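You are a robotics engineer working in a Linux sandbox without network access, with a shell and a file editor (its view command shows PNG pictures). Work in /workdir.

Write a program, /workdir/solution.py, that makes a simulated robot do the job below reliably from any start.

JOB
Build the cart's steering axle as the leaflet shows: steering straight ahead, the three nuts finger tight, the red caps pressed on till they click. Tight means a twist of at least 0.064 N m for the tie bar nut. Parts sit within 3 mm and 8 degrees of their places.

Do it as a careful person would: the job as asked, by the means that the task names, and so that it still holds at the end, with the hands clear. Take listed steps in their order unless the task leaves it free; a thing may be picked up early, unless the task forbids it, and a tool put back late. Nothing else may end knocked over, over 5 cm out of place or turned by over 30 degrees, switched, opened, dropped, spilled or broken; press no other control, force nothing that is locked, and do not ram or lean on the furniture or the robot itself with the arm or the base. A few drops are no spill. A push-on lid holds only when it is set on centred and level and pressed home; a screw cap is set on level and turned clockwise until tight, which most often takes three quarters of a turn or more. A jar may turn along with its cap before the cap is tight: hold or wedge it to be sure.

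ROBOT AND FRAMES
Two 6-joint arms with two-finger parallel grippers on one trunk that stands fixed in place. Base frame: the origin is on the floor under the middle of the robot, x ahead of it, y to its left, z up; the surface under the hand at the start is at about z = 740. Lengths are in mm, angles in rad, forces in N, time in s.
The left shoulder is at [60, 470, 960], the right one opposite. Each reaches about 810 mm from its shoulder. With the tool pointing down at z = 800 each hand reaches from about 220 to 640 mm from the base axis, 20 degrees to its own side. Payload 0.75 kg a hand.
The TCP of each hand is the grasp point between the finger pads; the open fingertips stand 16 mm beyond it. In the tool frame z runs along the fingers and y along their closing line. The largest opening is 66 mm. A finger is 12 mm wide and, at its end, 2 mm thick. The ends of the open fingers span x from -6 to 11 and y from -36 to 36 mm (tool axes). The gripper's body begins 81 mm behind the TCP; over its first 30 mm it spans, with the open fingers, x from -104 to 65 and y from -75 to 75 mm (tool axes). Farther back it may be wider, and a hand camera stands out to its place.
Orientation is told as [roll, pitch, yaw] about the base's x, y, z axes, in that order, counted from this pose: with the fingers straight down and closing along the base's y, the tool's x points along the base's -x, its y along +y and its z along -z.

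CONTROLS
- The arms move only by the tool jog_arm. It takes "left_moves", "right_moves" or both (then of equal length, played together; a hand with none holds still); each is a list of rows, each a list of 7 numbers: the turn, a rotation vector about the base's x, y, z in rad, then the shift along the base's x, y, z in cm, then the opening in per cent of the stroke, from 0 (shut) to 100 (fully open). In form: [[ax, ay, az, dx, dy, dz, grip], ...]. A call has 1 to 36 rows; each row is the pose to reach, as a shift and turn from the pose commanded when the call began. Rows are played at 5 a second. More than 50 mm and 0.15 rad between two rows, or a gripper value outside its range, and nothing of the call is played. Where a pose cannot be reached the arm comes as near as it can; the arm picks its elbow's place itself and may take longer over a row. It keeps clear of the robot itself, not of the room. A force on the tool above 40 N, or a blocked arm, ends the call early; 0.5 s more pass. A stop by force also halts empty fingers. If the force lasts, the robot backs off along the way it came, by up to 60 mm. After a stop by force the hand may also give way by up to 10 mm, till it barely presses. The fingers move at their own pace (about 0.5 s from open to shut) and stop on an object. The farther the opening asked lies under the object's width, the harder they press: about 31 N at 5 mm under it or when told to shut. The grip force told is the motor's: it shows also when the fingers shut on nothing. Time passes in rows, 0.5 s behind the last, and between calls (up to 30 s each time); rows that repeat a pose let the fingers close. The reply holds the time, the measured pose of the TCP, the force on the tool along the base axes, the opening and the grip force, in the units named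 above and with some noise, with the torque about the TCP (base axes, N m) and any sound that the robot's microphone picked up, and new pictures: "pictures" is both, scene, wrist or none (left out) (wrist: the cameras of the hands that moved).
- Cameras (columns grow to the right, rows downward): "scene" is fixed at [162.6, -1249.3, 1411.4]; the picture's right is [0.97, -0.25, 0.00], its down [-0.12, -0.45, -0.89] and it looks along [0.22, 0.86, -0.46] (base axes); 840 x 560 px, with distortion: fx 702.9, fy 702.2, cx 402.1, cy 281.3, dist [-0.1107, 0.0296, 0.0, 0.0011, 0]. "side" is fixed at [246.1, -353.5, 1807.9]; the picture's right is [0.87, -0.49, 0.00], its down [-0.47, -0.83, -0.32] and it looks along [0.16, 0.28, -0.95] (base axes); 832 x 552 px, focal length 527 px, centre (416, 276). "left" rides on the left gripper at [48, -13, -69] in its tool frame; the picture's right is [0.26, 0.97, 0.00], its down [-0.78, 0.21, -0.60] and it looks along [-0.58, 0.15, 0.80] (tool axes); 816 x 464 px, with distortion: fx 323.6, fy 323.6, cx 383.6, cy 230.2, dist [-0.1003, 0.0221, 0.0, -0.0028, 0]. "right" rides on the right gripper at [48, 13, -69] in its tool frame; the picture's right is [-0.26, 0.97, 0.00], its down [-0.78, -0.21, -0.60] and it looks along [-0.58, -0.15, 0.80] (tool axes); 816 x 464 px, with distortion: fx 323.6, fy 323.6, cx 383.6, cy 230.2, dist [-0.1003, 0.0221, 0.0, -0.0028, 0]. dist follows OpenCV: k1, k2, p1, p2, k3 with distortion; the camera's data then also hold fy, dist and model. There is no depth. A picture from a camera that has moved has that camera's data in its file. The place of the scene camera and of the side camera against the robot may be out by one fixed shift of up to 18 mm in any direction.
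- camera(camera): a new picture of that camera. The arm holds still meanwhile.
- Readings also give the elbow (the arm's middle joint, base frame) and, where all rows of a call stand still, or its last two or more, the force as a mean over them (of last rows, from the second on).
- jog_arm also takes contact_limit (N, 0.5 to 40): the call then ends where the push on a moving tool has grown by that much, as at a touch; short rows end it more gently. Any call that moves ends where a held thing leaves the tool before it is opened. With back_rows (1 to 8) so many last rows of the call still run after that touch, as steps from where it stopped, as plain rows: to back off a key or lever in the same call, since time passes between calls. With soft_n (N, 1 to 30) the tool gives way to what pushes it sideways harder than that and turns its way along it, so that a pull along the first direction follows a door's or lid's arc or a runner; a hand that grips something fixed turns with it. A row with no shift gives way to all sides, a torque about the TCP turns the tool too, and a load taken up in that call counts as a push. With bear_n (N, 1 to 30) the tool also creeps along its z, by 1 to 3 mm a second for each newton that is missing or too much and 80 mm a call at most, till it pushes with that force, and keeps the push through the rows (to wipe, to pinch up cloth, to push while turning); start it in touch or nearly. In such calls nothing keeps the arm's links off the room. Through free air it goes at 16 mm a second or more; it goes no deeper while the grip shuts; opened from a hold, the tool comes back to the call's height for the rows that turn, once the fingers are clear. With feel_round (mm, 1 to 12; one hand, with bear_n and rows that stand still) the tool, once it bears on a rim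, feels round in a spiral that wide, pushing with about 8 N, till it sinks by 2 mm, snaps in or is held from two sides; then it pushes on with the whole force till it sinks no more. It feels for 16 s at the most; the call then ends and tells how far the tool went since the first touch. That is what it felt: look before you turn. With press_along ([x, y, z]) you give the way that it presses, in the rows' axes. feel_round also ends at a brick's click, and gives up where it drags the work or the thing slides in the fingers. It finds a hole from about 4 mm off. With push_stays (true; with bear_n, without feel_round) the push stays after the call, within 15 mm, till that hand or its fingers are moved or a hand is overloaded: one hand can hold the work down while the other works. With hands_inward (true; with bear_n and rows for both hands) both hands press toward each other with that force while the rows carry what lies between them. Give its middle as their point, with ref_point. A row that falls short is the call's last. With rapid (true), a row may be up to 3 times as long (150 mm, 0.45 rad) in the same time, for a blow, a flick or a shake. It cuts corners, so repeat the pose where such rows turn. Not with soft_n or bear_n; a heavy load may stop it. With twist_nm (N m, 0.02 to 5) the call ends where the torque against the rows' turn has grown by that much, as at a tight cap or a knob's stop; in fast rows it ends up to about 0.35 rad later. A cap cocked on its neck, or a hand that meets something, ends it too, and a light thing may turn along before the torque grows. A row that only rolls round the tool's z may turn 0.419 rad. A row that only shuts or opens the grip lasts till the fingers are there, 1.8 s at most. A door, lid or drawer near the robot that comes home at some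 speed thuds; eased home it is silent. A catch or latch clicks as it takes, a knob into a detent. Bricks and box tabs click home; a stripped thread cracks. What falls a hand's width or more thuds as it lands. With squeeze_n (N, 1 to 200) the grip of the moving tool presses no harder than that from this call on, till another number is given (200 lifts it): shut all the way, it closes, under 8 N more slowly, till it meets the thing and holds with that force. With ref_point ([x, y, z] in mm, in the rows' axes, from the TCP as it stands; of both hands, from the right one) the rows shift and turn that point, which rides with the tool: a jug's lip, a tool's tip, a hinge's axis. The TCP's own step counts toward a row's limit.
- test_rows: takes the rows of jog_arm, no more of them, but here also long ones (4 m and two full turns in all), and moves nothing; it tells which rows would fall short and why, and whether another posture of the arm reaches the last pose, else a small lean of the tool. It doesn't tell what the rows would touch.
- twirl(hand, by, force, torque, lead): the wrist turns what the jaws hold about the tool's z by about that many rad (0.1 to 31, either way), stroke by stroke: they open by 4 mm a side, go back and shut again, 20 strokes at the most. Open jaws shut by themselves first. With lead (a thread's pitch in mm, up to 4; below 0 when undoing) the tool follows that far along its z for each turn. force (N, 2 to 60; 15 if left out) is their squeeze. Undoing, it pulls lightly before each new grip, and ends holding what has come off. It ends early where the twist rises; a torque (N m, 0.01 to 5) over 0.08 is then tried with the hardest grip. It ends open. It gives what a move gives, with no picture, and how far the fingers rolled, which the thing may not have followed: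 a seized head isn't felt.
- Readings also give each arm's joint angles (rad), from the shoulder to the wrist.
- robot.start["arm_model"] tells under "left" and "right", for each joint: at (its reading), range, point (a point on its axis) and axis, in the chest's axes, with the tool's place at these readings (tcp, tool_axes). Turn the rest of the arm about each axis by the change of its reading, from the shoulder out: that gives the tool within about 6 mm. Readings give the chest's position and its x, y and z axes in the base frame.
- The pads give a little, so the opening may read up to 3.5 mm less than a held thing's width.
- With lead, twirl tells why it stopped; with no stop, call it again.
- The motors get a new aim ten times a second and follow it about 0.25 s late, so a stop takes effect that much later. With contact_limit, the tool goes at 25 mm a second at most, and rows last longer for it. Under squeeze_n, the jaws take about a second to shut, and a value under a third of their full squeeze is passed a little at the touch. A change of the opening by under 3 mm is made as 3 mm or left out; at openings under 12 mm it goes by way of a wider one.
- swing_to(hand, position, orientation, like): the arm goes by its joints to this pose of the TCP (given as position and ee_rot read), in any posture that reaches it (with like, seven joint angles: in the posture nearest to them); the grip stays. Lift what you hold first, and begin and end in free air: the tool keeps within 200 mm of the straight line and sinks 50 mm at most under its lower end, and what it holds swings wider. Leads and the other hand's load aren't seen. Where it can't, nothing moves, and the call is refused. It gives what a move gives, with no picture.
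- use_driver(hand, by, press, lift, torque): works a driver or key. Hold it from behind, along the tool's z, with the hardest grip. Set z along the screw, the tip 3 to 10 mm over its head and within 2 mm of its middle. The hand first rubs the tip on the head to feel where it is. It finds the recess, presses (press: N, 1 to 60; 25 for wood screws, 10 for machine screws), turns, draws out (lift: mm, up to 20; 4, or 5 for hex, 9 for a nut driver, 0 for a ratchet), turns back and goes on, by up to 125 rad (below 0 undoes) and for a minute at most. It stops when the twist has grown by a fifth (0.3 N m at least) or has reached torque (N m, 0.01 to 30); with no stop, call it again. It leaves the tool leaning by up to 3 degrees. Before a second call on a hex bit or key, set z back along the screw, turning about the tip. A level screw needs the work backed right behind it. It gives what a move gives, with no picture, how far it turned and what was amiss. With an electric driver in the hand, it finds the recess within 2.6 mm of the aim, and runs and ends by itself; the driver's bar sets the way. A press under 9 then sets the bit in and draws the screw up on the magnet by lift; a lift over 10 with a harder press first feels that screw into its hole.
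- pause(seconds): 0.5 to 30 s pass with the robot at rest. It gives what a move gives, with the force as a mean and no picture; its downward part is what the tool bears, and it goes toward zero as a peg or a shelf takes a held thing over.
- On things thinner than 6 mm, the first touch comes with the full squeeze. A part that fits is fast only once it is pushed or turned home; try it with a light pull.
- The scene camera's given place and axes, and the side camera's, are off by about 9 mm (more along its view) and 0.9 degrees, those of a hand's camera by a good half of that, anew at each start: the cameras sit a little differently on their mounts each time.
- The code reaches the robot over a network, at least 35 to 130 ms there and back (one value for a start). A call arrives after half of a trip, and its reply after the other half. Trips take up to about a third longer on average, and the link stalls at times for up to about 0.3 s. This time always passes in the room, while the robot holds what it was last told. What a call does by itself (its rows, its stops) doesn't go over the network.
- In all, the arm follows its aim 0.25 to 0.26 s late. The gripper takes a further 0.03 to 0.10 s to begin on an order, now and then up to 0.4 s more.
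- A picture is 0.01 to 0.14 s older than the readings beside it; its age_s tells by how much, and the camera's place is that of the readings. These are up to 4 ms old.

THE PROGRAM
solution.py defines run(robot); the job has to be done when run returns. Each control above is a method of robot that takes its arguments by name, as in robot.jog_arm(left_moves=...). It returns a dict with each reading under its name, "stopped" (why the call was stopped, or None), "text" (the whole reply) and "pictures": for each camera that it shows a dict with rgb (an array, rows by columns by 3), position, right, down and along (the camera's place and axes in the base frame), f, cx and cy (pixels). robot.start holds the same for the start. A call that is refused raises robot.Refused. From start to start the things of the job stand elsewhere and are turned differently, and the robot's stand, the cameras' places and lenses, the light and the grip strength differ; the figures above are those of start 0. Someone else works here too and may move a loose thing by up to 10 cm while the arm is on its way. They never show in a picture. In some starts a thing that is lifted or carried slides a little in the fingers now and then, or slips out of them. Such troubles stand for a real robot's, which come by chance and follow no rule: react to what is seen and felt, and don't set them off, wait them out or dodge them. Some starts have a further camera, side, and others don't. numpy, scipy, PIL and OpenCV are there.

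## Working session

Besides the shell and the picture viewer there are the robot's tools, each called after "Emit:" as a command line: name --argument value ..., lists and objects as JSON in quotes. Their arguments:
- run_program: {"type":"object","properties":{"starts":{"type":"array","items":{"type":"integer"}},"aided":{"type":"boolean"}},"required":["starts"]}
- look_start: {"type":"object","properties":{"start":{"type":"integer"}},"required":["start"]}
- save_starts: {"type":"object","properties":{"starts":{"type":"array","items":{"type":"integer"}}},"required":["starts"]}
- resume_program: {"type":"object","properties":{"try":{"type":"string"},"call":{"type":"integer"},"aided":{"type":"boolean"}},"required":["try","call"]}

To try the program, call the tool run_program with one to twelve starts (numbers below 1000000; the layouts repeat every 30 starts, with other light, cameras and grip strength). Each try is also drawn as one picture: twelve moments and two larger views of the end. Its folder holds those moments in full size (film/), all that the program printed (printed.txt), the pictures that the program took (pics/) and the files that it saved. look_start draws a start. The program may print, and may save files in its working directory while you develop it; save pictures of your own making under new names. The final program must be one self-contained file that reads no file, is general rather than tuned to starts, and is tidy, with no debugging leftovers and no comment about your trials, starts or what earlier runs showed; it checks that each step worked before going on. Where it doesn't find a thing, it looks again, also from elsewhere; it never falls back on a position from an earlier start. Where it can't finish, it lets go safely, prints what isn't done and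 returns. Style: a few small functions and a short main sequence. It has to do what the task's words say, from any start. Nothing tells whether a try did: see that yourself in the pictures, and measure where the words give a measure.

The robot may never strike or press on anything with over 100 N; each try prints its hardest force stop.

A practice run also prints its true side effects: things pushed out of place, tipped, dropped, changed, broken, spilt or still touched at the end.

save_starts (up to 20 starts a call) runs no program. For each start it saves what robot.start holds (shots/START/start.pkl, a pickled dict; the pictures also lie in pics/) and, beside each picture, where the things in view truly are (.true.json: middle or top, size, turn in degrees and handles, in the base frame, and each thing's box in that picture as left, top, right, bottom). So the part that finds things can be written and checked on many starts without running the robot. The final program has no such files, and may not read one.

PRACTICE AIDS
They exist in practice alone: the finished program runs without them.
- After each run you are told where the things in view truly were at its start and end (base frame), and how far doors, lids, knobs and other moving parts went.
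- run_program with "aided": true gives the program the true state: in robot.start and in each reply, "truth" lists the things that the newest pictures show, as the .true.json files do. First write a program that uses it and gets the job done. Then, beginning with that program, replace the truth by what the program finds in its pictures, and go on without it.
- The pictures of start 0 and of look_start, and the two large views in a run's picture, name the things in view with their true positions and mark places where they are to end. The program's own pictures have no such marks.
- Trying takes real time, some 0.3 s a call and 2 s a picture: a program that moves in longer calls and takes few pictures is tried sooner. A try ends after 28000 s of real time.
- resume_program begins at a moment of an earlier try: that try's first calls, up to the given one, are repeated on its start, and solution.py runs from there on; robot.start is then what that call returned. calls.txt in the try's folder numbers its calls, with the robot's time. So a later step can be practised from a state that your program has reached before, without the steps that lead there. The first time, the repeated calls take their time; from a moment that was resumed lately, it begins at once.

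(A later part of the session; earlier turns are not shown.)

```bash
cd /workdir && cat src/i_actions.py
```

```text
# ---------------------------------------------------------------- picking up and putting down

TABLE_GRID = np.mgrid[-170:231:25, -550:526:25].reshape(2, -1).T


def examine(bench, part, views, least=0.0):
    """Takes a part's pose from fresh views, or strikes it off the bench if they do not show it."""
    relief = bench.relief(part) if part.middle[2] > BEAM_TOP + 5 else bench.ground(part)
    T, score, _ = locate(part.kind, part.middle, 6 + part.kind.radius / 6, views, bench.scene(part), relief)
    say('examine', part.kind.name, round(score, 2), carry(T, part.kind.middle), 'moved', carry(T, part.kind.middle) - part.middle, 'tilt', round(np.degrees(angle_between(T[:3, 2], Z))))  # dev
    event('examine', part.kind, T, views, bench.parts, bench.parts.index(part))  # dev
    if score < (least if part.kind.turns > 1 else 0.3):
        bench.strike_off(part)
        raise Trouble(f'the {part.kind.name} is not where it was seen')
    part.pose = T


def look_closely(bench, part, least=0.0):
    arm, distance = bench.nearest_arm(part.middle), 150 + part.kind.radius
    first = look_at(bench, arm, part.middle, distance, floor=12)
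    examine(bench, part, [first, look_at(bench, arm, part.middle, distance, [first.tool] * 2, 12)], least)


def feasible(plan, part):
    if np.isinf(plan.cost):
        raise Trouble(f'no hand can take the {part.kind.name}')
    return plan


def approach(bench, part, seat):
    """Looks at a part from two sides, ending over it. Gives the plan to carry it."""
    plan = plan_carry(bench, part, seat)
    if np.isinf(plan.cost):
        try:
            look_closely(bench, part)
            plan = feasible(plan_carry(bench, part, seat), part)
        except Trouble:
            bench.strike_off(part)
            bench.avoided.append(part.middle)
            raise
    arm, hover = plan.arm, shifted(plan.tool, Z * HOVER)
    views = [look_at(bench, arm, part.middle, 125 + 0.6 * part.kind.radius, [hover] * 2, 12)]
    arm.width = min(STROKE, plan.width + 30)
    travel(bench, arm, hover, picture=True)
    examine(bench, part, views + [arm.look()])
    plan = feasible(plan_carry(bench, part, seat, [arm]), part)
    say('plan', arm.hand, round(plan.cost, 1), plan.final, plan.goal[:3, 3], 'tilt', round(np.degrees(angle_between(plan.tool[:3, 2], -Z))))  # dev
    return plan


def take_hold(bench, part, plan):
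    """Comes down on a part and shuts the fingers, which centre it between them."""
    arm, hover = plan.arm, shifted(plan.tool, Z * HOVER)
    arm.width = plan.width + ROOM
    if norm(gap(arm.tool(), hover) * (1, 1, 1, 60, 60, 60)) > 15:
        travel(bench, arm, hover)
    arm.slide(shifted(plan.tool, Z * 18))
    arm.slide(shifted(plan.tool, Z * 8))
    arm.slide(plan.tool, touch=True)
    say('at grasp', gap(plan.tool, arm.tool()) * [1, 1, 1, 57, 57, 57])  # dev
    arm.trim(plan.tool, tolerance=1.8, tries=2)
    if not arm.touches and bench.relief(part).clearance(carry(plan.tool, hand_points(arm.width))) < 0.5:
        arm.slide(shifted(plan.tool, -3 * Z), touch=True)
    arm.grip(0)
    say('gripped', gap(plan.tool, arm.tool()) * [1, 1, 1, 57, 57, 57], arm.opening, 'of', plan.width)  # dev
    arm.load, arm.held = part, inverse(arm.tool()) @ part.pose
    arm.held[1, 3] = (inverse(plan.tool) @ part.pose)[1, 3]


def pick_up(bench, part, plan):
    take_hold(bench, part, plan)
    if not plan.arm.holds(plan.width):
        let_go(plan.arm, max(plan.width, plan.arm.opening), HOVER)
        bench.strike_off(part)
        raise Trouble(f'the fingers have missed the {part.kind.name}')
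    plan.arm.slide(shifted(plan.tool, Z * HOVER), picture=True)
    check_hold(bench, plan.arm, plan.width)


def pose_in_hand(kind, T, view, scene):
    """A held part's pose and the share of its edges that fits. A round part may have slid or pivoted, and a link spun in its hub."""
    pad, best = view.tool @ pose(PAD), (T, -1)
    if kind.turns > 1:
        spread, pivots = [2, 0.6, 1.2, 0.02, 0.1 if kind.turns > 6 else 0.03, 0.02], (0, -0.3, 0.3) if kind.turns > 6 else (0,)
        starts = [[pad @ nudge((x, 0, z, 0, pivot, 0)) @ inverse(pad) @ T for pivot in pivots] for z in (0, 2.5, -2.5) for x in (0, -2.5, 2.5)]
    else:
        spread = [1.5, 1.2, 0.5, 0.02, 0.06, 0.06]
        starts = [[T @ pose(rotation=turn(Z * spin))] for spin in ((0, -0.15, 0.15, -0.3, 0.3) if kind in LINKS else (0,))]
    for group in starts:
        for start in group:
            found = refine(kind, start, [view], scene, spread, (14, 8, 4, 2.5), pad)
            best = found if found[1] > best[1] + 0.12 else best
            if best[1] > 0.6:
                return best
        if best[1] > 0.45:
            break
    return best


def check_hold(bench, arm, width):
    """Makes sure that the part is in the hand, and measures how it lies there. Gives the share of its edges that fits."""
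    view, kind = arm.look(), arm.load.kind
    if not arm.holds(width):
        raise Trouble(f'the {kind.name} is not between the fingers')
    T, share = pose_in_hand(kind, arm.carried, view, bench.scene())
    event('held', kind, T, [view], bench.parts, bench.parts.index(arm.load))  # dev
    held = inverse(arm.tool()) @ T
    say('in hand', round(share, 2), arm.opening, carry(held @ inverse(arm.held), PAD) - PAD, np.degrees(turn_of(held @ inverse(arm.held))))  # dev
    arm.held, arm.load.pose = held, T
    if share < 0.2 and kind.turns == 1:
        raise Trouble(f'the {kind.name} has turned between the fingers')
    return share


def let_go(arm, width, rise):
    """Takes the load off the arm's springs, opens the fingers and lifts the hand for a picture."""
    arm.slack = np.zeros(6)
    arm.follow([arm.q], touch=True)
    if arm.load is not None:
        arm.load.pose, arm.load = arm.carried, None
    arm.grip(width + PLAY)
    arm.rise(rise, picture=True)


def lower(arm, goal, **options):
    """Moves the held part straight to a pose. Gives how far from it the part stays."""
    arm.slide(goal @ inverse(arm.held), **options)
    return arm.carried[:3, 3] - goal[:3, 3]


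def set_down(bench, arm, goal, width):
    part, goal = arm.load, rested(arm.load.kind, goal, bench.relief())
    travel(bench, arm, shifted(goal, Z * 25) @ inverse(arm.held))
    lower(arm, shifted(goal, Z * 6))
    lower(arm, shifted(goal, -Z), touch=True)
    say('set down', gap(goal, arm.carried) * [1, 1, 1, 57, 57, 57])  # dev
    let_go(arm, width, HOVER)
    examine(bench, part, [arm.look()])


def take_stock(bench, kind, views, checked):
    """Looks for parts in these views, and then closely at the doubtful ones whose places have not been checked."""
    for part in bench.find(kind, views):
        if all(norm(part.middle - place) > 20 for place in checked) and bench.admit(part):
            checked.append(part.middle)
            with contextlib.suppress(Trouble):
                look_closely(bench, part, 0.2)


def least_seen(bench, views, aims):
    """The place round which most of the table is yet to be seen twice from near by, away from earlier aims and best on the working arm's side."""
    places, scene = np.c_[TABLE_GRID, JIG_RELIEF.under(TABLE_GRID) + 5], bench.scene()
    seen = sum((view.shows(places, scene) & (norm(places - view.eye, axis=1) < 340) for view in views), np.zeros(len(places)))
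    worth = np.exp(-(norm(places[:, None] - places, axis=2) / 90) ** 2) @ np.exp(-seen)
    for aim in aims:
        worth *= 1 - 0.7 * np.exp(-(norm(places - aim, axis=1) / 90) ** 2)
    return places[np.argmax(worth * [0.5 if bench.nearest_arm(place).parked else 1 for place in places])]


def seek(bench, kind):
    """Looks for a missing part, first round where the last one went missing and then wherever the table has been seen least."""
    views, bench.views, checked = bench.views, [], []
    aims = [] if views else [bench.lost] * 2
    for rank in range(16):
        aims += [least_seen(bench, views, aims)] if rank == len(aims) else []
        place = aims[rank]
        for distance in (260, 150) if rank == 1 else (220, 220):
            with contextlib.suppress(Trouble):
                views.append(look_at(bench, bench.nearest_arm(place), place, distance, [view.tool for view in views if view.aims_near(place)], 25))
        say('seek', kind.name, place.round())  # dev
        take_stock(bench, kind, views[-4:], checked)
        if kind not in bench.missing():
            return
    bench.avoided = []
    if not bench.loose(kind):
        raise Trouble(f'no {kind.name} is to be found')


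def lift_clear(arm):
    """Lifts what a hand holds over the pins by short steps, and eases the grip if it is jammed."""
    for _ in range(10):
        low = arm.tool()[2, 3]
        arm.rise(12 if arm.opening > EMPTY else 40, touch=True)
        if arm.tool()[2, 3] < low + 3:
            arm.grip(0, squeeze_n=3)
        elif arm.carried[2, 3] > PIN_TOP + 8:
            break
    arm.grip(0, squeeze_n=200, pictures='wrist')


def recover(bench, seat=None):
    """After trouble: lays down what a hand still holds, and strikes off what it has lost, unless that is in its seat."""
    for arm in bench.arms:
        part = arm.load
        if part is not None:
            part.pose = arm.carried
            lift_clear(arm)
            if arm.opening > EMPTY:
                lay_aside(bench, arm)
                continue
            arm.load = None
            if seat and norm((part.pose - seat.pose)[:2, 3]) < 15:
                check_seat(bench, arm, part, seat)
            else:
                bench.strike_off(part)


def lay_aside(bench, arm):
    """Sets the held part down on a free place. A washer is let go at a slant, so that it cannot stay on its edge."""
    part = arm.load
    rotation = arm.tool()[:3, :3] @ turn((X + Y) * 0.28 * (part.kind is WASHER)) @ arm.held[:3, :3]
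    poses = pose(BAR_RESTS) if part.kind is TIE_BAR else free_places(bench, part, part.middle, YAWS @ rotation)[:200]
    tools = shifted(poses, Z * 8) @ inverse(arm.held)
    costs = hand_cost(arm, tools, arm.opening + PLAY, bench.relief()).clip(0, 100)
    costs += 1000 * ~(arm.reaches(shifted(tools, -8 * Z)) & arm.reaches(shifted(tools, Z * HOVER)))
    set_down(bench, arm, poses[costs.argmin()], max(arm.opening, 20))


# ---------------------------------------------------------------- fitting parts

def likeliest(tried):
    """The offset from the sighted place at which a pin most likely is, given those at which it was not."""
    offsets = np.mgrid[-4:4.1:0.25, -4:4.1:0.25, 0:1].reshape(3, -1).T
    odds = np.exp(-(norm(offsets, axis=1) / 2.6) ** 2)
    for offset in tried:
        odds *= 1 - 0.6 * np.exp(-(norm((offsets - offset)[:, :2], axis=1) / 1.8) ** 2)
    return offsets[odds.argmax()]


def line_up(bench, plan, seat, aside):
    """Looks at the held part and its host, and holds it just over its pin. Gives its pose in the seat as the camera sees that."""
    arm = plan.arm
    lower(arm, pose(seat.pose[:3, 3] + aside + Z * (seat.rise + (28 if seat.on_stud else 8)), plan.goal[:3, :3]), picture=True)
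    check_hold(bench, arm, plan.width)
    if angle_between(arm.held[2, :3], plan.release[:3, 2] @ plan.goal[:3, :3]) > 0.45:
        raise Trouble(f'the {arm.load.kind.name} has turned between the fingers')
    goal = pose(bench.sight(arm.look(), seat), plan.goal[:3, :3])
    for height in (9, 3.5) if seat.on_stud else (3.5,):
        lower(arm, shifted(goal, aside + Z * (seat.rise + height)))
    arm.trim(shifted(goal, aside + Z * (seat.rise + 3)), arm.held, 0.8)
    say('lined up', aside[:2], gap(goal, arm.carried) * [1, 1, 1, 57, 57, 57])  # dev
    return goal


def offers(bench, plan, seat, depth):
    """Lowers the held part on its pin again and again, round about the sighted place. Yields its pose in the seat and its offset."""
    arm, tried = plan.arm, []
    travel(bench, arm, shifted(plan.goal, Z * (seat.rise + (40 if seat.on_stud else 20))) @ inverse(arm.held))
    for _ in range(3 if arm.load.kind is TIE_BAR else 6):
        aside = likeliest(tried)
        goal = line_up(bench, plan, seat, aside)
        tried.append((arm.carried - goal)[:3, 3])
        aim, thin = shifted(goal, aside + Z * (seat.rise - depth)), arm.load.kind is WASHER
        left = lower(arm, aim, touch=True, picture=thin)[2]
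        if 3.8 < left < 6 < seat.rise:
            say('half in', gap(goal, arm.carried) * [1, 1, 1, 57, 57, 57], arm.reply[arm.hand + '_force'])  # dev
            lower(arm, shifted(aim, -aside / 2 - 5 * Z), touch=True, picture=thin)
        say('threading', gap(goal, arm.carried) * [1, 1, 1, 57, 57, 57], 'rise', seat.rise, arm.reply[arm.hand + '_force'])  # dev
        fits = not thin or check_hold(bench, arm, plan.width) > 0.3 and arm.load.tilt < 0.3
        reached = (arm.carried - goal)[:3, 3]
        if fits:
            yield goal, reached
        tried.append(reached)
        arm.rise(14)
    raise Trouble(f'the {arm.load.kind.name} does not go on its pin')


def started(bench, plan, seat):
    """Offers the held part till it goes some way down its pin. Gives its pose in the seat."""
    return next(goal for goal, offset in offers(bench, plan, seat, 8) if offset[2] < seat.rise - 4.2 and norm(offset[:2]) < 4.5)


def slide_down(arm, goal):
    """Takes a part that is started on its pin down to its seat, pushing harder and rocking it where it binds."""
    stalls = 0
    while stalls < 6:
        start = arm.carried[2, 3] - goal[2, 3]
        if start < (2.5 if stalls < 2 else 5):
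            return
        over, rock = max(start - 16, -2.5 - 2 * min(stalls, 3)), turn(Z * 1.9 * stalls) @ X * 0.025 * (stalls > 1)
        left = over + lower(arm, pose(goal[:3, 3] + Z * over, turn(rock) @ goal[:3, :3]), touch=True)[2]
        say('down', stalls, gap(goal, arm.carried) * [1, 1, 1, 57, 57, 57], arm.reply[arm.hand + '_force'])  # dev
        stalls += left > start - 4
    raise Trouble(f'the {arm.load.kind.name} sticks on its pin')


def facing(view, place, asides, heights):
    """A grid of points on the upright plane through a place that faces a camera."""
    side = unit(np.cross(place - view.eye, Z))
    return place + np.array([[Z * height + side * aside for aside in asides] for height in heights])


def seat_score(bench, part, view):
    """How well a picture agrees with a part lying in its seat."""
    shift, scene = bench.track(view, part if part.kind in LINKS else part.seat.host, 0.3), bench.scene(part)
    if part.kind is NUT:
        beside = facing(view, carry(part.seat.host.pose, (LEVER, 0, NUT_START - 1)) + shift, (-5.8, -5, 5, 5.8), (-3, -1, 1, 3))
        say('seat nut', view.share(beside, 'brass'))  # dev
        return view.share(beside, 'brass') - 0.3
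    height, reaches = (1, (5, 3, 2)) if part.kind is WASHER else (4, (12, 6, 3, 2))
    T, share = refine(part.kind, shifted(part.pose, shift), [view], scene, [0.5, 0.5, height, 0.01, 0.01, 0.01], reaches, part.seat.pose)
    overlap, area = agreement(part.kind, T[None], [Patch(view, part.middle, part.kind.radius + 15, scene)])[:, 0]
    say('seat', part.kind.name, round(overlap / max(area, 1), 2), round(share, 2), T[:3, 3] - shift - part.seat.pose[:3, 3])  # dev
    event('seat', part.kind, T, [view], bench.parts, bench.parts.index(part))  # dev
    return min(overlap / max(area, 1), 4 * share - 1.25 if part.kind is WASHER else 1)


def check_seat(bench, arm, part, seat):
    """Makes sure, from several sides if need be, that a part that has left the hand lies in its seat and not on top of its pin."""
    part.pose, part.seat = pose(seat.pose[:3, 3], righting(part.pose[:3, 2]) @ part.pose[:3, :3]), seat
    views = [arm.look()]
    scores = [seat_score(bench, part, views[-1])]
    for distance in (190, 150, 230):
        if max(scores) < 0.1:
            views.append(look_at(bench, arm, part.middle, distance + 0.5 * part.kind.radius, [view.tool for view in views], 20))
            scores.append(seat_score(bench, part, views[-1]))
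    if max(scores) < -0.2:
        part.pose, part.seat = shifted(part.pose, Z * seat.rise), None
        examine(bench, part, views[-3:])
        if norm((part.pose - seat.pose)[:3, 3]) > 3:
            raise Trouble(f'the {part.kind.name} is not in its seat')
        part.seat = seat


def leave_in_seat(bench, plan, seat, goal):
    arm, part = plan.arm, plan.arm.load
    slide_down(arm, shifted(goal, Z * seat.drop))
    let_go(arm, plan.width, max(seat.rise + 10, HOVER))
    check_seat(bench, arm, part, seat)


def slide_on(bench, plan, seat):
    """Slides the held part down its pin or stud."""
    leave_in_seat(bench, plan, seat, started(bench, plan, seat))


def slide_bar_on(bench, plan, seat):
    """Lowers the tie bar on the studs. While an end stays on top of its stud, the bar is twisted and draws the other links to and fro."""
    angle = np.mean([yaw_of(link.pose) for link in links(bench)])
    goal = started(bench, plan, Seat(bench.beam, seat.host.pose[:3, 3] + turn(Z * angle) @ seat.place, seat.rise))
    for swing, twist in [(0, 0), *((0.045 * swing, 0.017 * twist) for twist in (0, 1, -1) for swing in (1, -1, 0)), (0.09, 0), (-0.09, 0)]:
        there = shifted(goal, (turn(Z * (angle + swing)) - turn(Z * angle)) @ X * LEVER) @ pose(rotation=turn(Z * twist))
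        if plan.arm.carried[2, 3] < there[2, 3] + 9 and (swing or twist):
            lower(plan.arm, shifted(there, Z * 11.5), touch=True)
        miss = lower(plan.arm, shifted(there, Z * 2), touch=True)
        say('bar', swing, twist, gap(there, plan.arm.carried) * [1, 1, 1, 57, 57, 57], plan.arm.reply[plan.arm.hand + '_force'])  # dev
        if miss[2] < 3.9:
            return leave_in_seat(bench, plan, seat, there)
    raise Trouble('the tie bar does not go on all three studs')


def passes_bar(bench, link):
    """Looks whether a link's stud stands out of the tie bar, with no spacer to be seen round its foot."""
    views = []
    for _ in range(3):
        views.append(observe(bench, link, LEVER, views))
        place = carry(link.pose, (LEVER, 0, 18)) + bench.track(views[-1], link)
        stud, foot = facing(views[-1], place, (-2.5, -1, 1, 2.5), (3, 5, 7, 9)), place + [np.c_[circle(0, 0, 7), np.zeros(32)]]
        say('passes', link.kind.name, views[-1].share(stud, 'brass', 'white'), views[-1].share(foot, 'blue'))  # dev
        if views[-1].share(stud, 'brass', 'white') > 0.4 and views[-1].share(foot, 'blue') < 0.2:
            return True
    return False


def draw_bar(bench, bar, cost):
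    """Draws the tie bar along its rests, if that lowers a cost by much."""
    def total(T):
        lying, bar.pose = bar.pose, T
        after, bar.pose = cost(), lying
        return after + (0 if T is lying else 2 + plan_haul(bench, bar, T, relief).cost / 4)
    relief = bench.relief(bar)
    goal = min([bar.pose, *pose(BAR_RESTS[1:])], key=total) if abs(bar.pose[2, 3] - BAR_RESTS[0, 2]) < 4 else bar.pose
    if goal is not bar.pose:
        arm = plan_haul(bench, bar, goal, relief).arm
        examine(bench, bar, [look_at(bench, arm, carry(bar.pose, Y * 70 * arm.side), 230)])
        plan = feasible(plan_haul(bench, bar, goal, relief), bar)
        take_hold(bench, bar, plan)
        plan.arm.slide(plan.release)
        plan.arm.trim(plan.release, tolerance=12)
        let_go(plan.arm, plan.width + 5, HOVER)
        bar.pose = goal


def move_aside(bench, part):
    """Takes a loose part to a place on the board where the links do not come, away from the table's edge."""
    for _ in range(3):
        spots = [T[:3, 3] for T in free_places(bench, part, part.middle * Y + 300 * X, YAWS[:1]) if not swept(T[:3, 3], 45)]
        seat = min((Seat(bench.beam, spot, HOVER) for spot in spots[:4]), key=lambda seat: plan_carry(bench, part, seat).cost, default=None)
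        if seat is None or not swept(part.middle, 25 if part.kind is DRAWBAR_PIN else 40):
            return
        plan = approach(bench, part, seat)
        pick_up(bench, part, plan)
        set_down(bench, plan.arm, plan.release @ plan.arm.held, plan.width)


def uncover(bench, part, seat):
    """Moves the tie bar or a link off a part that it hides from the fingers. If the seat swings too, the part is brought into the open."""
    for bar in bench.loose(TIE_BAR) if np.isinf(grasp_cost(bench, part)) else []:
        draw_bar(bench, bar, lambda: grasp_cost(bench, part))
    swing = plan_uncovering(bench, part)
    if swing:
        say('uncover', part.kind.name, part.middle, swing[0].kind.name, swing[1])  # dev
        stands_at(bench, *swing, 0.1)
        if swing[0] is seat.host or bench.tied:
            move_aside(bench, part)
            raise Trouble(f'the {part.kind.name} lay under the steering')


def fit(bench, kind, seat, method=slide_on):
    """Fetches a part of this kind, by way of the board if need be, and fits it. Gives the part in the seat."""
    recover(bench, seat)
    for _ in range(8):
        if bench.occupant(kind, seat):
            return bench.occupant(kind, seat)
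        mark(bench, kind.name)  # dev
        if kind in bench.missing():
            seek(bench, kind)
        perched = [part for part in bench.loose(kind) if norm((part.pose - seat.pose)[:3, 3] - Z * seat.rise) < 9]
        part = min(perched or bench.loose(kind), key=lambda part: plan_carry(bench, part, seat).cost)
        if kind is TIE_BAR:
            draw_bar(bench, part, lambda: plan_carry(bench, part, seat).cost)
        elif kind.turns > 1 and not perched:
            uncover(bench, part, seat)
        plan = approach(bench, part, seat)
        pick_up(bench, part, plan)
        if plan.final:
            plan.goal = shifted(plan.goal, -Z * seat.drop)
            method(bench, plan, seat)
        else:
            set_down(bench, plan.arm, plan.release @ plan.arm.held, plan.width)
    raise Trouble(f'the {kind.name} has not come to its seat')
```

```bash
cd /workdir && cat src/d_arm.py src/h_planning.py
```

```text
# ---------------------------------------------------------------- the arms

UPPER_ARM, FOREARM, HAND = 305.94, 300.0, 200.0
LOWEST = np.array([-2.9, -1.2, 0.45, -1.9, 0.35, -2.9])
HIGHEST = np.array([2.9, 1.39, 2.7, 1.9, 2.1, 2.9])
FRICTION = np.array([1.5, 12.0, 5.5, 2.0, 2.5, 1.5]) / 1000
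SAG = np.array([0, 12.0, 5.0, 0, 5.0, 0]) / 1000
STROKE, EMPTY = 66.0, 0.8


def forward(q):
    """The tool's pose from the shoulder at one set of joint angles, or at many."""
    waist, lift, bend, twist, pitch, roll = q.T[..., None]
    upper = turn(Z * waist) @ turn(Y * lift)
    forearm = upper @ turn(Y * bend)
    tool = forearm @ turn(Z * twist) @ turn(Y * pitch) @ turn(Z * roll)
    return pose(upper[..., 2] * UPPER_ARM + forearm[..., 2] * FOREARM + tool[..., 2] * HAND, tool)


def backward(T):
    """The joint angles for one tool pose from the shoulder, or for many."""
    x, y, z = np.moveaxis(T[..., :3, 3] - HAND * T[..., :3, 2], -1, 0)
    waist = np.arctan2(y, x)
    bend = np.arccos(np.clip((x * x + y * y + z * z - UPPER_ARM ** 2 - FOREARM ** 2) / (2 * UPPER_ARM * FOREARM), -1, 0.93))
    lift = np.arctan2(np.hypot(x, y), z) - np.arctan2(FOREARM * np.sin(bend), UPPER_ARM + FOREARM * np.cos(bend))
    forearm = Rotation.from_euler('ZY', np.stack([waist, lift + bend], -1).reshape(-1, 2)).as_matrix()
    M = np.swapaxes(forearm, -1, -2).reshape(T[..., :3, :3].shape) @ T[..., :3, :3]
    return np.stack([waist, lift, bend, np.arctan2(M[..., 1, 2], M[..., 0, 2]), np.arccos(np.clip(M[..., 2, 2], -1, 1)),
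                     np.arctan2(M[..., 2, 1], -M[..., 2, 0])], -1)


def gap(T, goal):
    """The shift and the turn from a pose to a goal."""
    return np.r_[goal[:3, 3] - T[:3, 3], turn_of(goal[:3, :3] @ T[:3, :3].T)]


def hand_points(width):
    """Points on the outside of a hand that is this far open, in the tool's frame."""
    return np.vstack([BODY_SKIN] + [(FINGER_SKIN + Y * width / 2) * (1, side, 1) for side in FINGERS])


def clears_deck(q):
    """Whether the hand keeps off the deck on which the arms stand."""
    points = carry(forward(q), hand_points(50))
    return ((points[..., 0] > 125) | (points[..., 2] > -104)).all(-1)


class Arm:
    """An arm with its camera. Its errors are the shoulder's place and the offsets of joints, fingers and camera."""

    def __init__(self, robot, hand):
        self.robot, self.hand, self.side = robot, hand, 1 if hand == 'left' else -1
        self.mounted = np.add(robot.start['chest position'], robot.start['arm_model'][hand]['point'][1])
        self.errors = self.nominal = np.r_[self.mounted - (430, 0, 752), np.zeros(15)]
        self.width, self.slack, self.lead, self.parked = STROKE, np.zeros(6), -SAG, False
        self.load, self.held, self.clicked, self.aims, self.shunned = None, None, False, [], []
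        self.read(robot.start)
        self.mount = self.look().mount
        self.anchor()

    def read(self, reply):
        self.reply, self.opening = reply, reply[self.hand + '_opening']
        self.clicked |= any(sound in str(reply.get('heard')) for sound in ('snap', 'click'))
        rotation = Rotation.from_euler('xyz', reply[self.hand + '_ee_rot']).as_matrix() @ DOWN
        self.told = pose(reply[self.hand + '_position'], rotation)
        self.q = backward(shifted(self.told, -self.mounted))

    def anchor(self):
        """Commands the pose in which the arm stands as a whole, so that the rows that follow count from it exactly."""
        self.command = self.q + self.lead + FRICTION * self.slack
        T = shifted(forward(self.command), self.mounted)
        orientation = Rotation.from_matrix(T[:3, :3] @ DOWN).as_euler('xyz')
        with contextlib.suppress(self.robot.Refused):
            self.read(self.robot.swing_to(hand=self.hand, position=T[:3, 3].tolist(), orientation=orientation.tolist(),
                                          like=self.reply[self.hand + '_joint angles']))

    @property
    def shoulder(self):
        return self.errors[:3]

    @property
    def push(self):
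        """The upward force on the tool."""
        return self.reply[self.hand + '_force'][2]

    @property
    def touches(self):
        return abs(self.push) > 4.5

    @property
    def carried(self):
        return self.tool() @ self.held

    def holds(self, width):
        return width - 4 < self.opening < width + 3

    def tool(self, q=None, errors=None):
        """The tool's true pose."""
        errors = self.errors if errors is None else errors
        return shifted(forward((self.q if q is None else q) + errors[3:9]), errors[:3]) @ pose(errors[9:12])

    def joints(self, T):
        """The readings at which the tool truly has this pose."""
        return backward(pose(-self.shoulder) @ T @ pose(-self.errors[9:12])) - self.errors[3:9]

    def reaches(self, T):
        q = self.joints(T)
        return ((q > LOWEST) & (q < HIGHEST)).all(-1) & clears_deck(q)

    def dislike(self, tools):
        """How much these poses resemble those of attempts that have failed."""
        return sum(np.exp(-norm((tools - T)[:, :2, 3] / 30, axis=1) ** 2 - norm((tools - T)[:, :3, :3] / 0.45, axis=(1, 2)) ** 2)
                   for T in self.shunned)

    def slope(self, held):
        """How a held frame shifts and turns with each joint."""
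        now = self.tool() @ held
        return np.array([gap(now, self.tool(self.q + step) @ held) for step in np.eye(6) * 1e-4]).T * 1e4

    def camera(self, view, errors=None):
        errors = self.errors if errors is None else errors
        return self.tool(view.q, errors) @ view.mount @ nudge(errors[12:])

    def place_view(self, view):
        view.camera, view.tool = self.camera(view), self.tool(view.q)
        view.fingers = [(FINGERS[side], view.tool @ pose(Y * side * view.opening / 2)) for side in FINGERS]

    def hand_points(self, width=None):
        """Points on the outside of the hand and of what it holds, in the tool's frame."""
        points = hand_points(self.width if width is None else width)
        return points if self.load is None else np.vstack([points, carry(self.held, self.load.kind.skin)])

    def look(self):
        """The picture of the last reply, or else a new one."""
        if self.hand not in self.reply['pictures']:
            self.play([self.command], pictures='wrist')
        picture = self.reply['pictures'][self.hand]
        axes = Rotation.from_matrix(np.array([picture['right'], picture['down'], picture['along']]).T).as_matrix()
        view = View(picture, self.q, self.opening, inverse(self.told) @ pose(picture['position'], axes))
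        self.place_view(view)
        return view

    def play(self, commands, **options):
        """Plays joint commands as rows."""
        start = forward(self.command)
        return self.send([gap(start, forward(command)) for command in commands], commands[-1], **options)

    def roll(self, by, shift=0 * Z, step=0.4, **options):
        """Rolls the hand round its own axis, while it creeps by a shift."""
        start, shares = forward(self.command), np.linspace(0, 1, int(max(abs(by) / step, norm(shift) / 1.8)) + 2)[1:]
        end, self.slack[5] = shifted(start @ pose(rotation=turn(Z * by)), shift), np.sign(by)
        return self.send(np.outer(shares, np.r_[shift, by * start[:3, 2]]), backward(end), **options)

    def send(self, steps, command, **options):
        """Plays shifts and turns that end at a joint command. Tells whether nothing stopped them."""
        rows = [[*step[3:], *step[:3] / 10, 100 * self.width / STROKE] for step in steps]
        self.read(self.robot.jog_arm(**{self.hand + '_moves': np.array(rows).tolist()}, **options))
        self.command, self.parked = command, False
        whole = not self.reply['stopped'] and not any('out of reach' in key for key in self.reply)
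        if not whole:
            self.anchor()
        return whole

    def follow(self, path, picture=False, touch=False):
        """Moves through joint readings. The commands lead by the friction, and by the sag as it was last seen in free air."""
        commands, last = [self.command], self.q
        for q in path:
            self.slack, last = np.clip(self.slack + (q - last) / 0.001, -1, 1), q
            command = q + self.lead + FRICTION * self.slack
            poses = forward(np.linspace(commands[-1], command, 7))
            steps = 6 * np.array([gap(a, b) for a, b in zip(poses, poses[1:])])
            count = int(max(norm(steps[:, :3], axis=1).max() / 45, norm(steps[:, 3:], axis=1).max() / 0.135)) + 1
            commands += list(np.linspace(commands[-1], command, count + 1)[1:])
        commands = commands[1:]
        while len(commands) > 22:
            if not self.play(commands[:22]):
                return False
            commands = commands[22:]
        whole = self.play(commands + commands[-1:], **({'pictures': 'wrist'} if picture else {}))
        if not touch and not self.touches:
            self.lead = self.command - self.q - FRICTION * self.slack
        return whole

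    def line(self, start, goal, step):
        """Joint readings along a straight line."""
        way = gap(start, goal)
        shares = np.linspace(0, 1, int(max(norm(way[:3]) / step, norm(way[3:]) / 0.1)) + 2)[1:]
        return [self.joints(pose(start[:3, 3] + way[:3] * s, turn(way[3:] * s) @ start[:3, :3])) for s in shares]

    def slide(self, goal, step=10.0, **options):
        return self.follow(self.line(self.tool(), goal, step), **options)

    def trim(self, goal, held=np.eye(4), tolerance=0.6, tries=3):
        """Brings a held frame over its goal by small moves, mostly of the wrist, which has little friction."""
        weights, costs = np.diag([10, 10, 2, 60, 60, 200.0]), np.diag([40, 400, 400, 40, 40, 40.0])
        for _ in range(tries):
            miss = gap(self.tool() @ held, goal)
            if norm(miss[:2]) < tolerance and abs(miss[2]) < 1.5 and abs(miss[5]) < tolerance / 60 or self.push > 4.5 and miss[2] < 0:
                break
            slope = weights @ self.slope(held)
            step = np.linalg.solve(slope.T @ slope + costs ** 2, slope.T @ weights @ miss)
            self.follow([self.q + 0.85 * step])

    def bear(self, force):
        """Bears straight down on what the hand touches."""
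        self.play([self.command] * 12, bear_n=force, press_along=[0, 0, -1])

    def rise(self, height, **options):
        return self.slide(shifted(self.tool(), Z * height), **options)

    def grip(self, width, **options):
        self.width = float(np.clip(width, 0, STROKE))
        self.play([self.command] * 4, **options)


# ---------------------------------------------------------------- planning grasps

PAD = np.array([3.4, 0, 13.0])
LEANS = np.arange(-24, 24) * np.pi / 24
YAWS = turn(Z * np.arange(8)[:, None] * np.pi / 4)
HOVER, ROOM, PLAY = 40.0, 12.0, 7.0
SPOTS = [np.array([x, y, 0.0]) for x in (-100, -72, 75, 105) for y in range(-360, 361, 40)]
ANGLES = np.linspace(-1.1, 1.1, 11)
SWEEP = np.vstack([carry(pose(Y * y, turn(Z * angle)), kind.skin)[:, :2] for kind, y in zip(LINKS, PINS) for angle in ANGLES])


class Seat:
    """Where a part belongs on another, how far over that place it has to start, and how far over it it is let go."""

    def __init__(self, host, place, rise, drop=0):
        self.host, self.place, self.rise, self.drop = host, place, rise, drop

    @property
    def pose(self):
        return pose(carry(self.host.pose, self.place))

    @property
    def on_stud(self):
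        return self.host.kind in LINKS and self.place[0] == LEVER


class Plan:
    """One carry: the hand, its poses at the grasp and at the release, the part's width and its pose at the release."""

    def __init__(self, cost, arm, tool, release=None, width=0, goal=None, final=False):
        self.cost, self.arm, self.tool, self.release = cost, arm, tool, release
        self.width, self.goal, self.final = width, goal, final


def cost_of(plan):
    return plan.cost


def links(bench):
    return [link for kind in LINKS for link in bench.of(kind)]


def swept(place, margin):
    """Whether the links come this near to a place as they swing."""
    return norm(SWEEP - place[:2], axis=1).min() < margin


@functools.cache
def grasps(kind):
    """Tool poses in the part's frame for each grip and lean, with their widths and costs.

    A grip at no height is taken with the fingertips' lowest corners on the ground.
    """
    points, closings, widths, costs = (np.array(column, float) for column in zip(*kind.grips))
    ahead = unit(np.cross(closings, -Z))
    rotations = np.stack([ahead, closings, np.cross(ahead, closings)], -1)[:, None] @ turn(Y * LEANS[:, None])
    low = 3 * (LEANS / 0.25).clip(-1, 1)
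    corners = np.c_[PAD[0] - low, 0 * low, FINGERTIPS[0, 2] + (5 - abs(low)) * np.tan(abs(LEANS).clip(0, 1))]
    pads = np.where(points[:, None, 2:] > 0, PAD, corners)
    return pose(points[:, None] - (rotations @ pads[..., None])[..., 0], rotations), widths, costs[:, None] + np.minimum(2 * LEANS ** 2, 1)


def access(arm, kind, T, relief, rise, room):
    """For each grasp on a part at this pose, its cost and the tool's pose, at the best of the part's turns."""
    own, widths, _ = grasps(kind)
    spins = pose(rotation=turn(Z * np.arange(kind.turns)[:, None] * 2 * np.pi / kind.turns))
    tools = (T @ spins)[:, None, None] @ own
    costs = np.full(tools.shape[:3], np.inf)
    for grip, width in enumerate(widths):
        able = (tools[:, grip, :, 2, 2] < -0.55) & (abs(tools[:, grip, :, 2, 1]) < 0.45)
        if able.any():
            able[able] = arm.reaches(tools[:, grip][able]) & arm.reaches(shifted(tools[:, grip][able], Z * rise))
        if able.any():
            costs[:, grip][able] = hand_cost(arm, tools[:, grip][able], width + room, relief)
    best = costs.argmin(0)
    return costs.min(0), np.take_along_axis(tools, best[None, ..., None, None], 0)[0]


def hand_cost(arm, tools, width, relief):
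    """How awkward these poses are for an open hand: leaning, stretched out, twisted, close to things or with a flat view."""
    points, q = carry(tools, hand_points(width)), arm.joints(tools)
    body = points[:, :len(BODY_SKIN)]
    cost = 6 * (1 + tools[:, 2, 2]) + 6 * tools[:, 2, 1] ** 2 + 0.1 * q[:, 5] ** 2 + 0.3 * q[:, 3] ** 2 + 3 * (0.85 - q[:, 2]).clip(0)
    cost += 0.5 * (unit(PAD - arm.mount[:3, 3]) @ tools[:, 2, :3].T).clip(None, -0.2) ** -2 - 0.5
    cost += 1.0 * (relief.clearance(points, 4.5) < -1) + 1.0 * (relief.clearance(body, 9) < 10) + arm.dislike(tools)
    return np.where((relief.clearance(points, 1.5) > -1) & (relief.clearance(body, 4.5) > 2), cost, np.inf)


def pair(arm, part, pick, put, slips=(0,), final=False):
    """The best plan with one grasp for both ends, or with leans that differ by a few steps for a tilted release."""
    _, widths, costs = grasps(part.kind)
    totals = np.array([pick[0] + costs + np.roll(put[0], -slip, 1) + 0.4 * slip ** 2 for slip in slips])
    slip, grip, lean = np.unravel_index(totals.argmin(), totals.shape)
    tool, release = pick[1][grip, lean], put[1][grip, (lean + slips[slip]) % len(LEANS)]
    return Plan(totals.min(), arm, tool, release, widths[grip], release @ inverse(tool) @ part.pose, final)


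def free_places(bench, part, toward, rotations):
    """The part's poses at free places on the board, those on its way toward a place first."""
    kind, relief = part.kind, bench.relief(part)
    spots = sorted(SPOTS, key=lambda spot: norm(spot - toward) + 0.6 * norm(spot - part.middle))
    poses = rested(kind, np.concatenate([posed(kind, spot, rotations) for spot in spots]), relief)
    points = carry(poses, kind.skin)
    return poses[(abs(relief.under(points, 18)) < 0.5).all(1) & (abs(relief.under(points)) < 0.5).all(1)]


def plan_carry(bench, part, seat, arms=None):
    """The best way to take a part to its seat, or else to a place on the board from which that is easier."""
    kind, around, relief = part.kind, bench.relief(), bench.relief(part)
    picks = {arm: access(arm, kind, part.pose, around, HOVER, ROOM) for arm in arms or bench.arms}
    puts = {arm: access(arm, kind, shifted(seat.pose, Z * seat.drop), relief, seat.rise + 10, PLAY) for arm in bench.arms}
    for costs, _ in puts.values():
        costs += (300 if kind is NUT else 5 * (kind.turns > 1)) * LEANS ** 2
    best = min((pair(arm, part, picks[arm], puts[arm], final=True) for arm in picks), key=cost_of)
    if bench.covers(part, 7.5):
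        return Plan(np.inf, best.arm, best.tool)
    if all(np.isinf(costs).all() for costs, _ in picks.values()):
        return min((plan_dislodging(bench, arm, part) for arm in picks), key=cost_of) if kind.turns > 1 else best
    if best.cost < 3.5 or kind is TIE_BAR:
        return best
    for rotations in [YAWS[:1] if kind.turns > 6 else YAWS] + [YAWS @ turn(Y * np.pi / 2)] * int(part.tilt > 1):
        relays = (plan_relay(part, stage, seat.drop, relief, picks, puts) for stage in free_places(bench, part, seat.pose[:3, 3], rotations)[:160])
        best = min([best, *itertools.islice((plan for plan in relays if np.isfinite(plan.cost)), 12)], key=cost_of)
        if np.isfinite(best.cost):
            break
    return best


def plan_relay(part, stage, drop, relief, picks, puts):
    """The best way to take a part to a pose on the board, with the cost of going on from there."""
    kind, slips = part.kind, range(-3, 4) if part.kind.turns > 1 else (0,)
    over = {arm: access(arm, kind, shifted(stage, Z * drop), relief, HOVER, ROOM) for arm in picks}
    plan = min((pair(arm, part, picks[arm], over[arm], slips) for arm in picks), key=cost_of)
    if np.isfinite(plan.cost):
        there = {arm: over[arm] if arm in over and not drop else access(arm, kind, stage, relief, HOVER, ROOM) for arm in puts}
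        onward = min(pair(arm, part, there[arm], puts[arm]).cost for arm in puts)
        if stage[2, 2] < 0.5:
            upright = access(plan.arm, kind, pose(stage[:3, 3] * (1, 1, 0)), relief, HOVER, ROOM)
            onward = min(onward, 5 + pair(plan.arm, part, there[plan.arm], upright, slips).cost)
        plan.cost += 2 + onward
    return plan


def plan_dislodging(bench, arm, part):
    """The best way to take a part that no proper grip reaches, and to lay it on a free place near by."""
    rough, relief, best = Part(part.kind.rough, part.pose), bench.relief(), Plan(np.inf, arm, None)
    pick = access(arm, rough.kind, part.pose, relief, HOVER, ROOM)
    if np.isfinite(pick[0]).any():
        for stage in free_places(bench, part, part.middle, YAWS[::2] @ part.pose[:3, :3])[:12]:
            best = min(best, pair(arm, rough, pick, access(arm, rough.kind, stage, relief, HOVER, ROOM)), key=cost_of)
    best.cost += 20
    return best


def grasp_cost(bench, part):
    if bench.covers(part, 7.5):
        return np.inf
    relief, costs = bench.relief(), grasps(part.kind)[2] + 3 * bench.covers(part, 15)
    return min((access(arm, part.kind, part.pose, relief, HOVER, ROOM)[0] + costs).min() for arm in bench.arms)


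def plan_uncovering(bench, part):
    """The link that hinders the grasp on a part and an angle at which it does so least, if there is such a link."""
    if not swept(part.middle, 70):
        return None
    best, least = None, grasp_cost(bench, part) - 1.8
    for link in bench.of(YOKE) if bench.tied else [link for link in links(bench) if link.seat and norm(link.middle - part.middle) < 170]:
        for angle in ANGLES:
            change = abs(angle - yaw_of(link.pose))
            with bench.swung(link, angle):
                cost = grasp_cost(bench, part) + 0.3 * change
            if cost < least and change > 0.1:
                best, least = (link, angle), cost
    return best


def plan_haul(bench, part, goal, relief):
    """The best way to hold a part by its handle, from where it is to a goal in a relief, with no need to unwind the wrist between."""
    handle, ends, plans = Part(part.kind.handle, part.pose), ((part.pose, bench.relief()), (goal, relief)), []
    for arm in bench.arms:
        pick, put = (access(arm, handle.kind, T, around, HOVER, ROOM) for T, around in ends)
        pick[0][abs(arm.joints(pick[1]) - arm.joints(put[1]))[..., 5] > np.pi] = np.inf
        plans.append(pair(arm, handle, pick, put))
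    return min(plans, key=cost_of)


def plan_swing(bench, link, angle):
    """The best way to swing a link to an angle, or else part of the way. Gives the plan, the link to hold and its last angle."""
    options, way = [], angle - yaw_of(link.pose)
    for share in (1, 0.6, 0.3):
        for held in links(bench) if bench.tied else [link]:
            aim = yaw_of(held.pose) + share * way
            with bench.swung(held, aim):
                goal, relief = held.pose, bench.relief()
            plan = plan_haul(bench, held, goal, relief)
            plan.cost += 2 * (held is not link) + 10 * (1 - share)
            options.append((plan, held, aim))
            if plan.cost < 4:
                return options[-1]
    return min(options, key=lambda option: option[0].cost)


def plan_touch(bench, place):
    """The best way to reach a place high on the axle: with the hand upright, and the arm bent enough to move finely."""
    plans, leans = [], np.arange(0, 0.7, 0.02)
    for arm in bench.arms:
        rotations = turn(Z * np.arctan2(*(place - arm.shoulder)[1::-1])) @ turn(-Y * leans[:, None]) @ DOWN
        tools = pose(place - rotations @ PAD, rotations)
        costs = leans + 0.5 * (0.9 - arm.joints(tools)[:, 2]).clip(0) + 10 * ~arm.reaches(shifted(tools, Z * 30))
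        plans.append(Plan(costs.min(), arm, tools[costs.argmin()]))
    return min(plans, key=cost_of)


def handy_angle(bench, link):
    """The angle of a link at which a hand works well at its stud, with a liking for the angle that it has."""
    def cost(angle):
        place = link.pose[:3, 3] + turn(Z * angle) @ (LEVER, 0, 20)
        return plan_touch(bench, place).cost + 0.05 * (angle != now) + 0.03 * abs(angle) + 0.01 * abs(angle - now)
    now = yaw_of(link.pose)
    return min([now, *ANGLES], key=cost)
```

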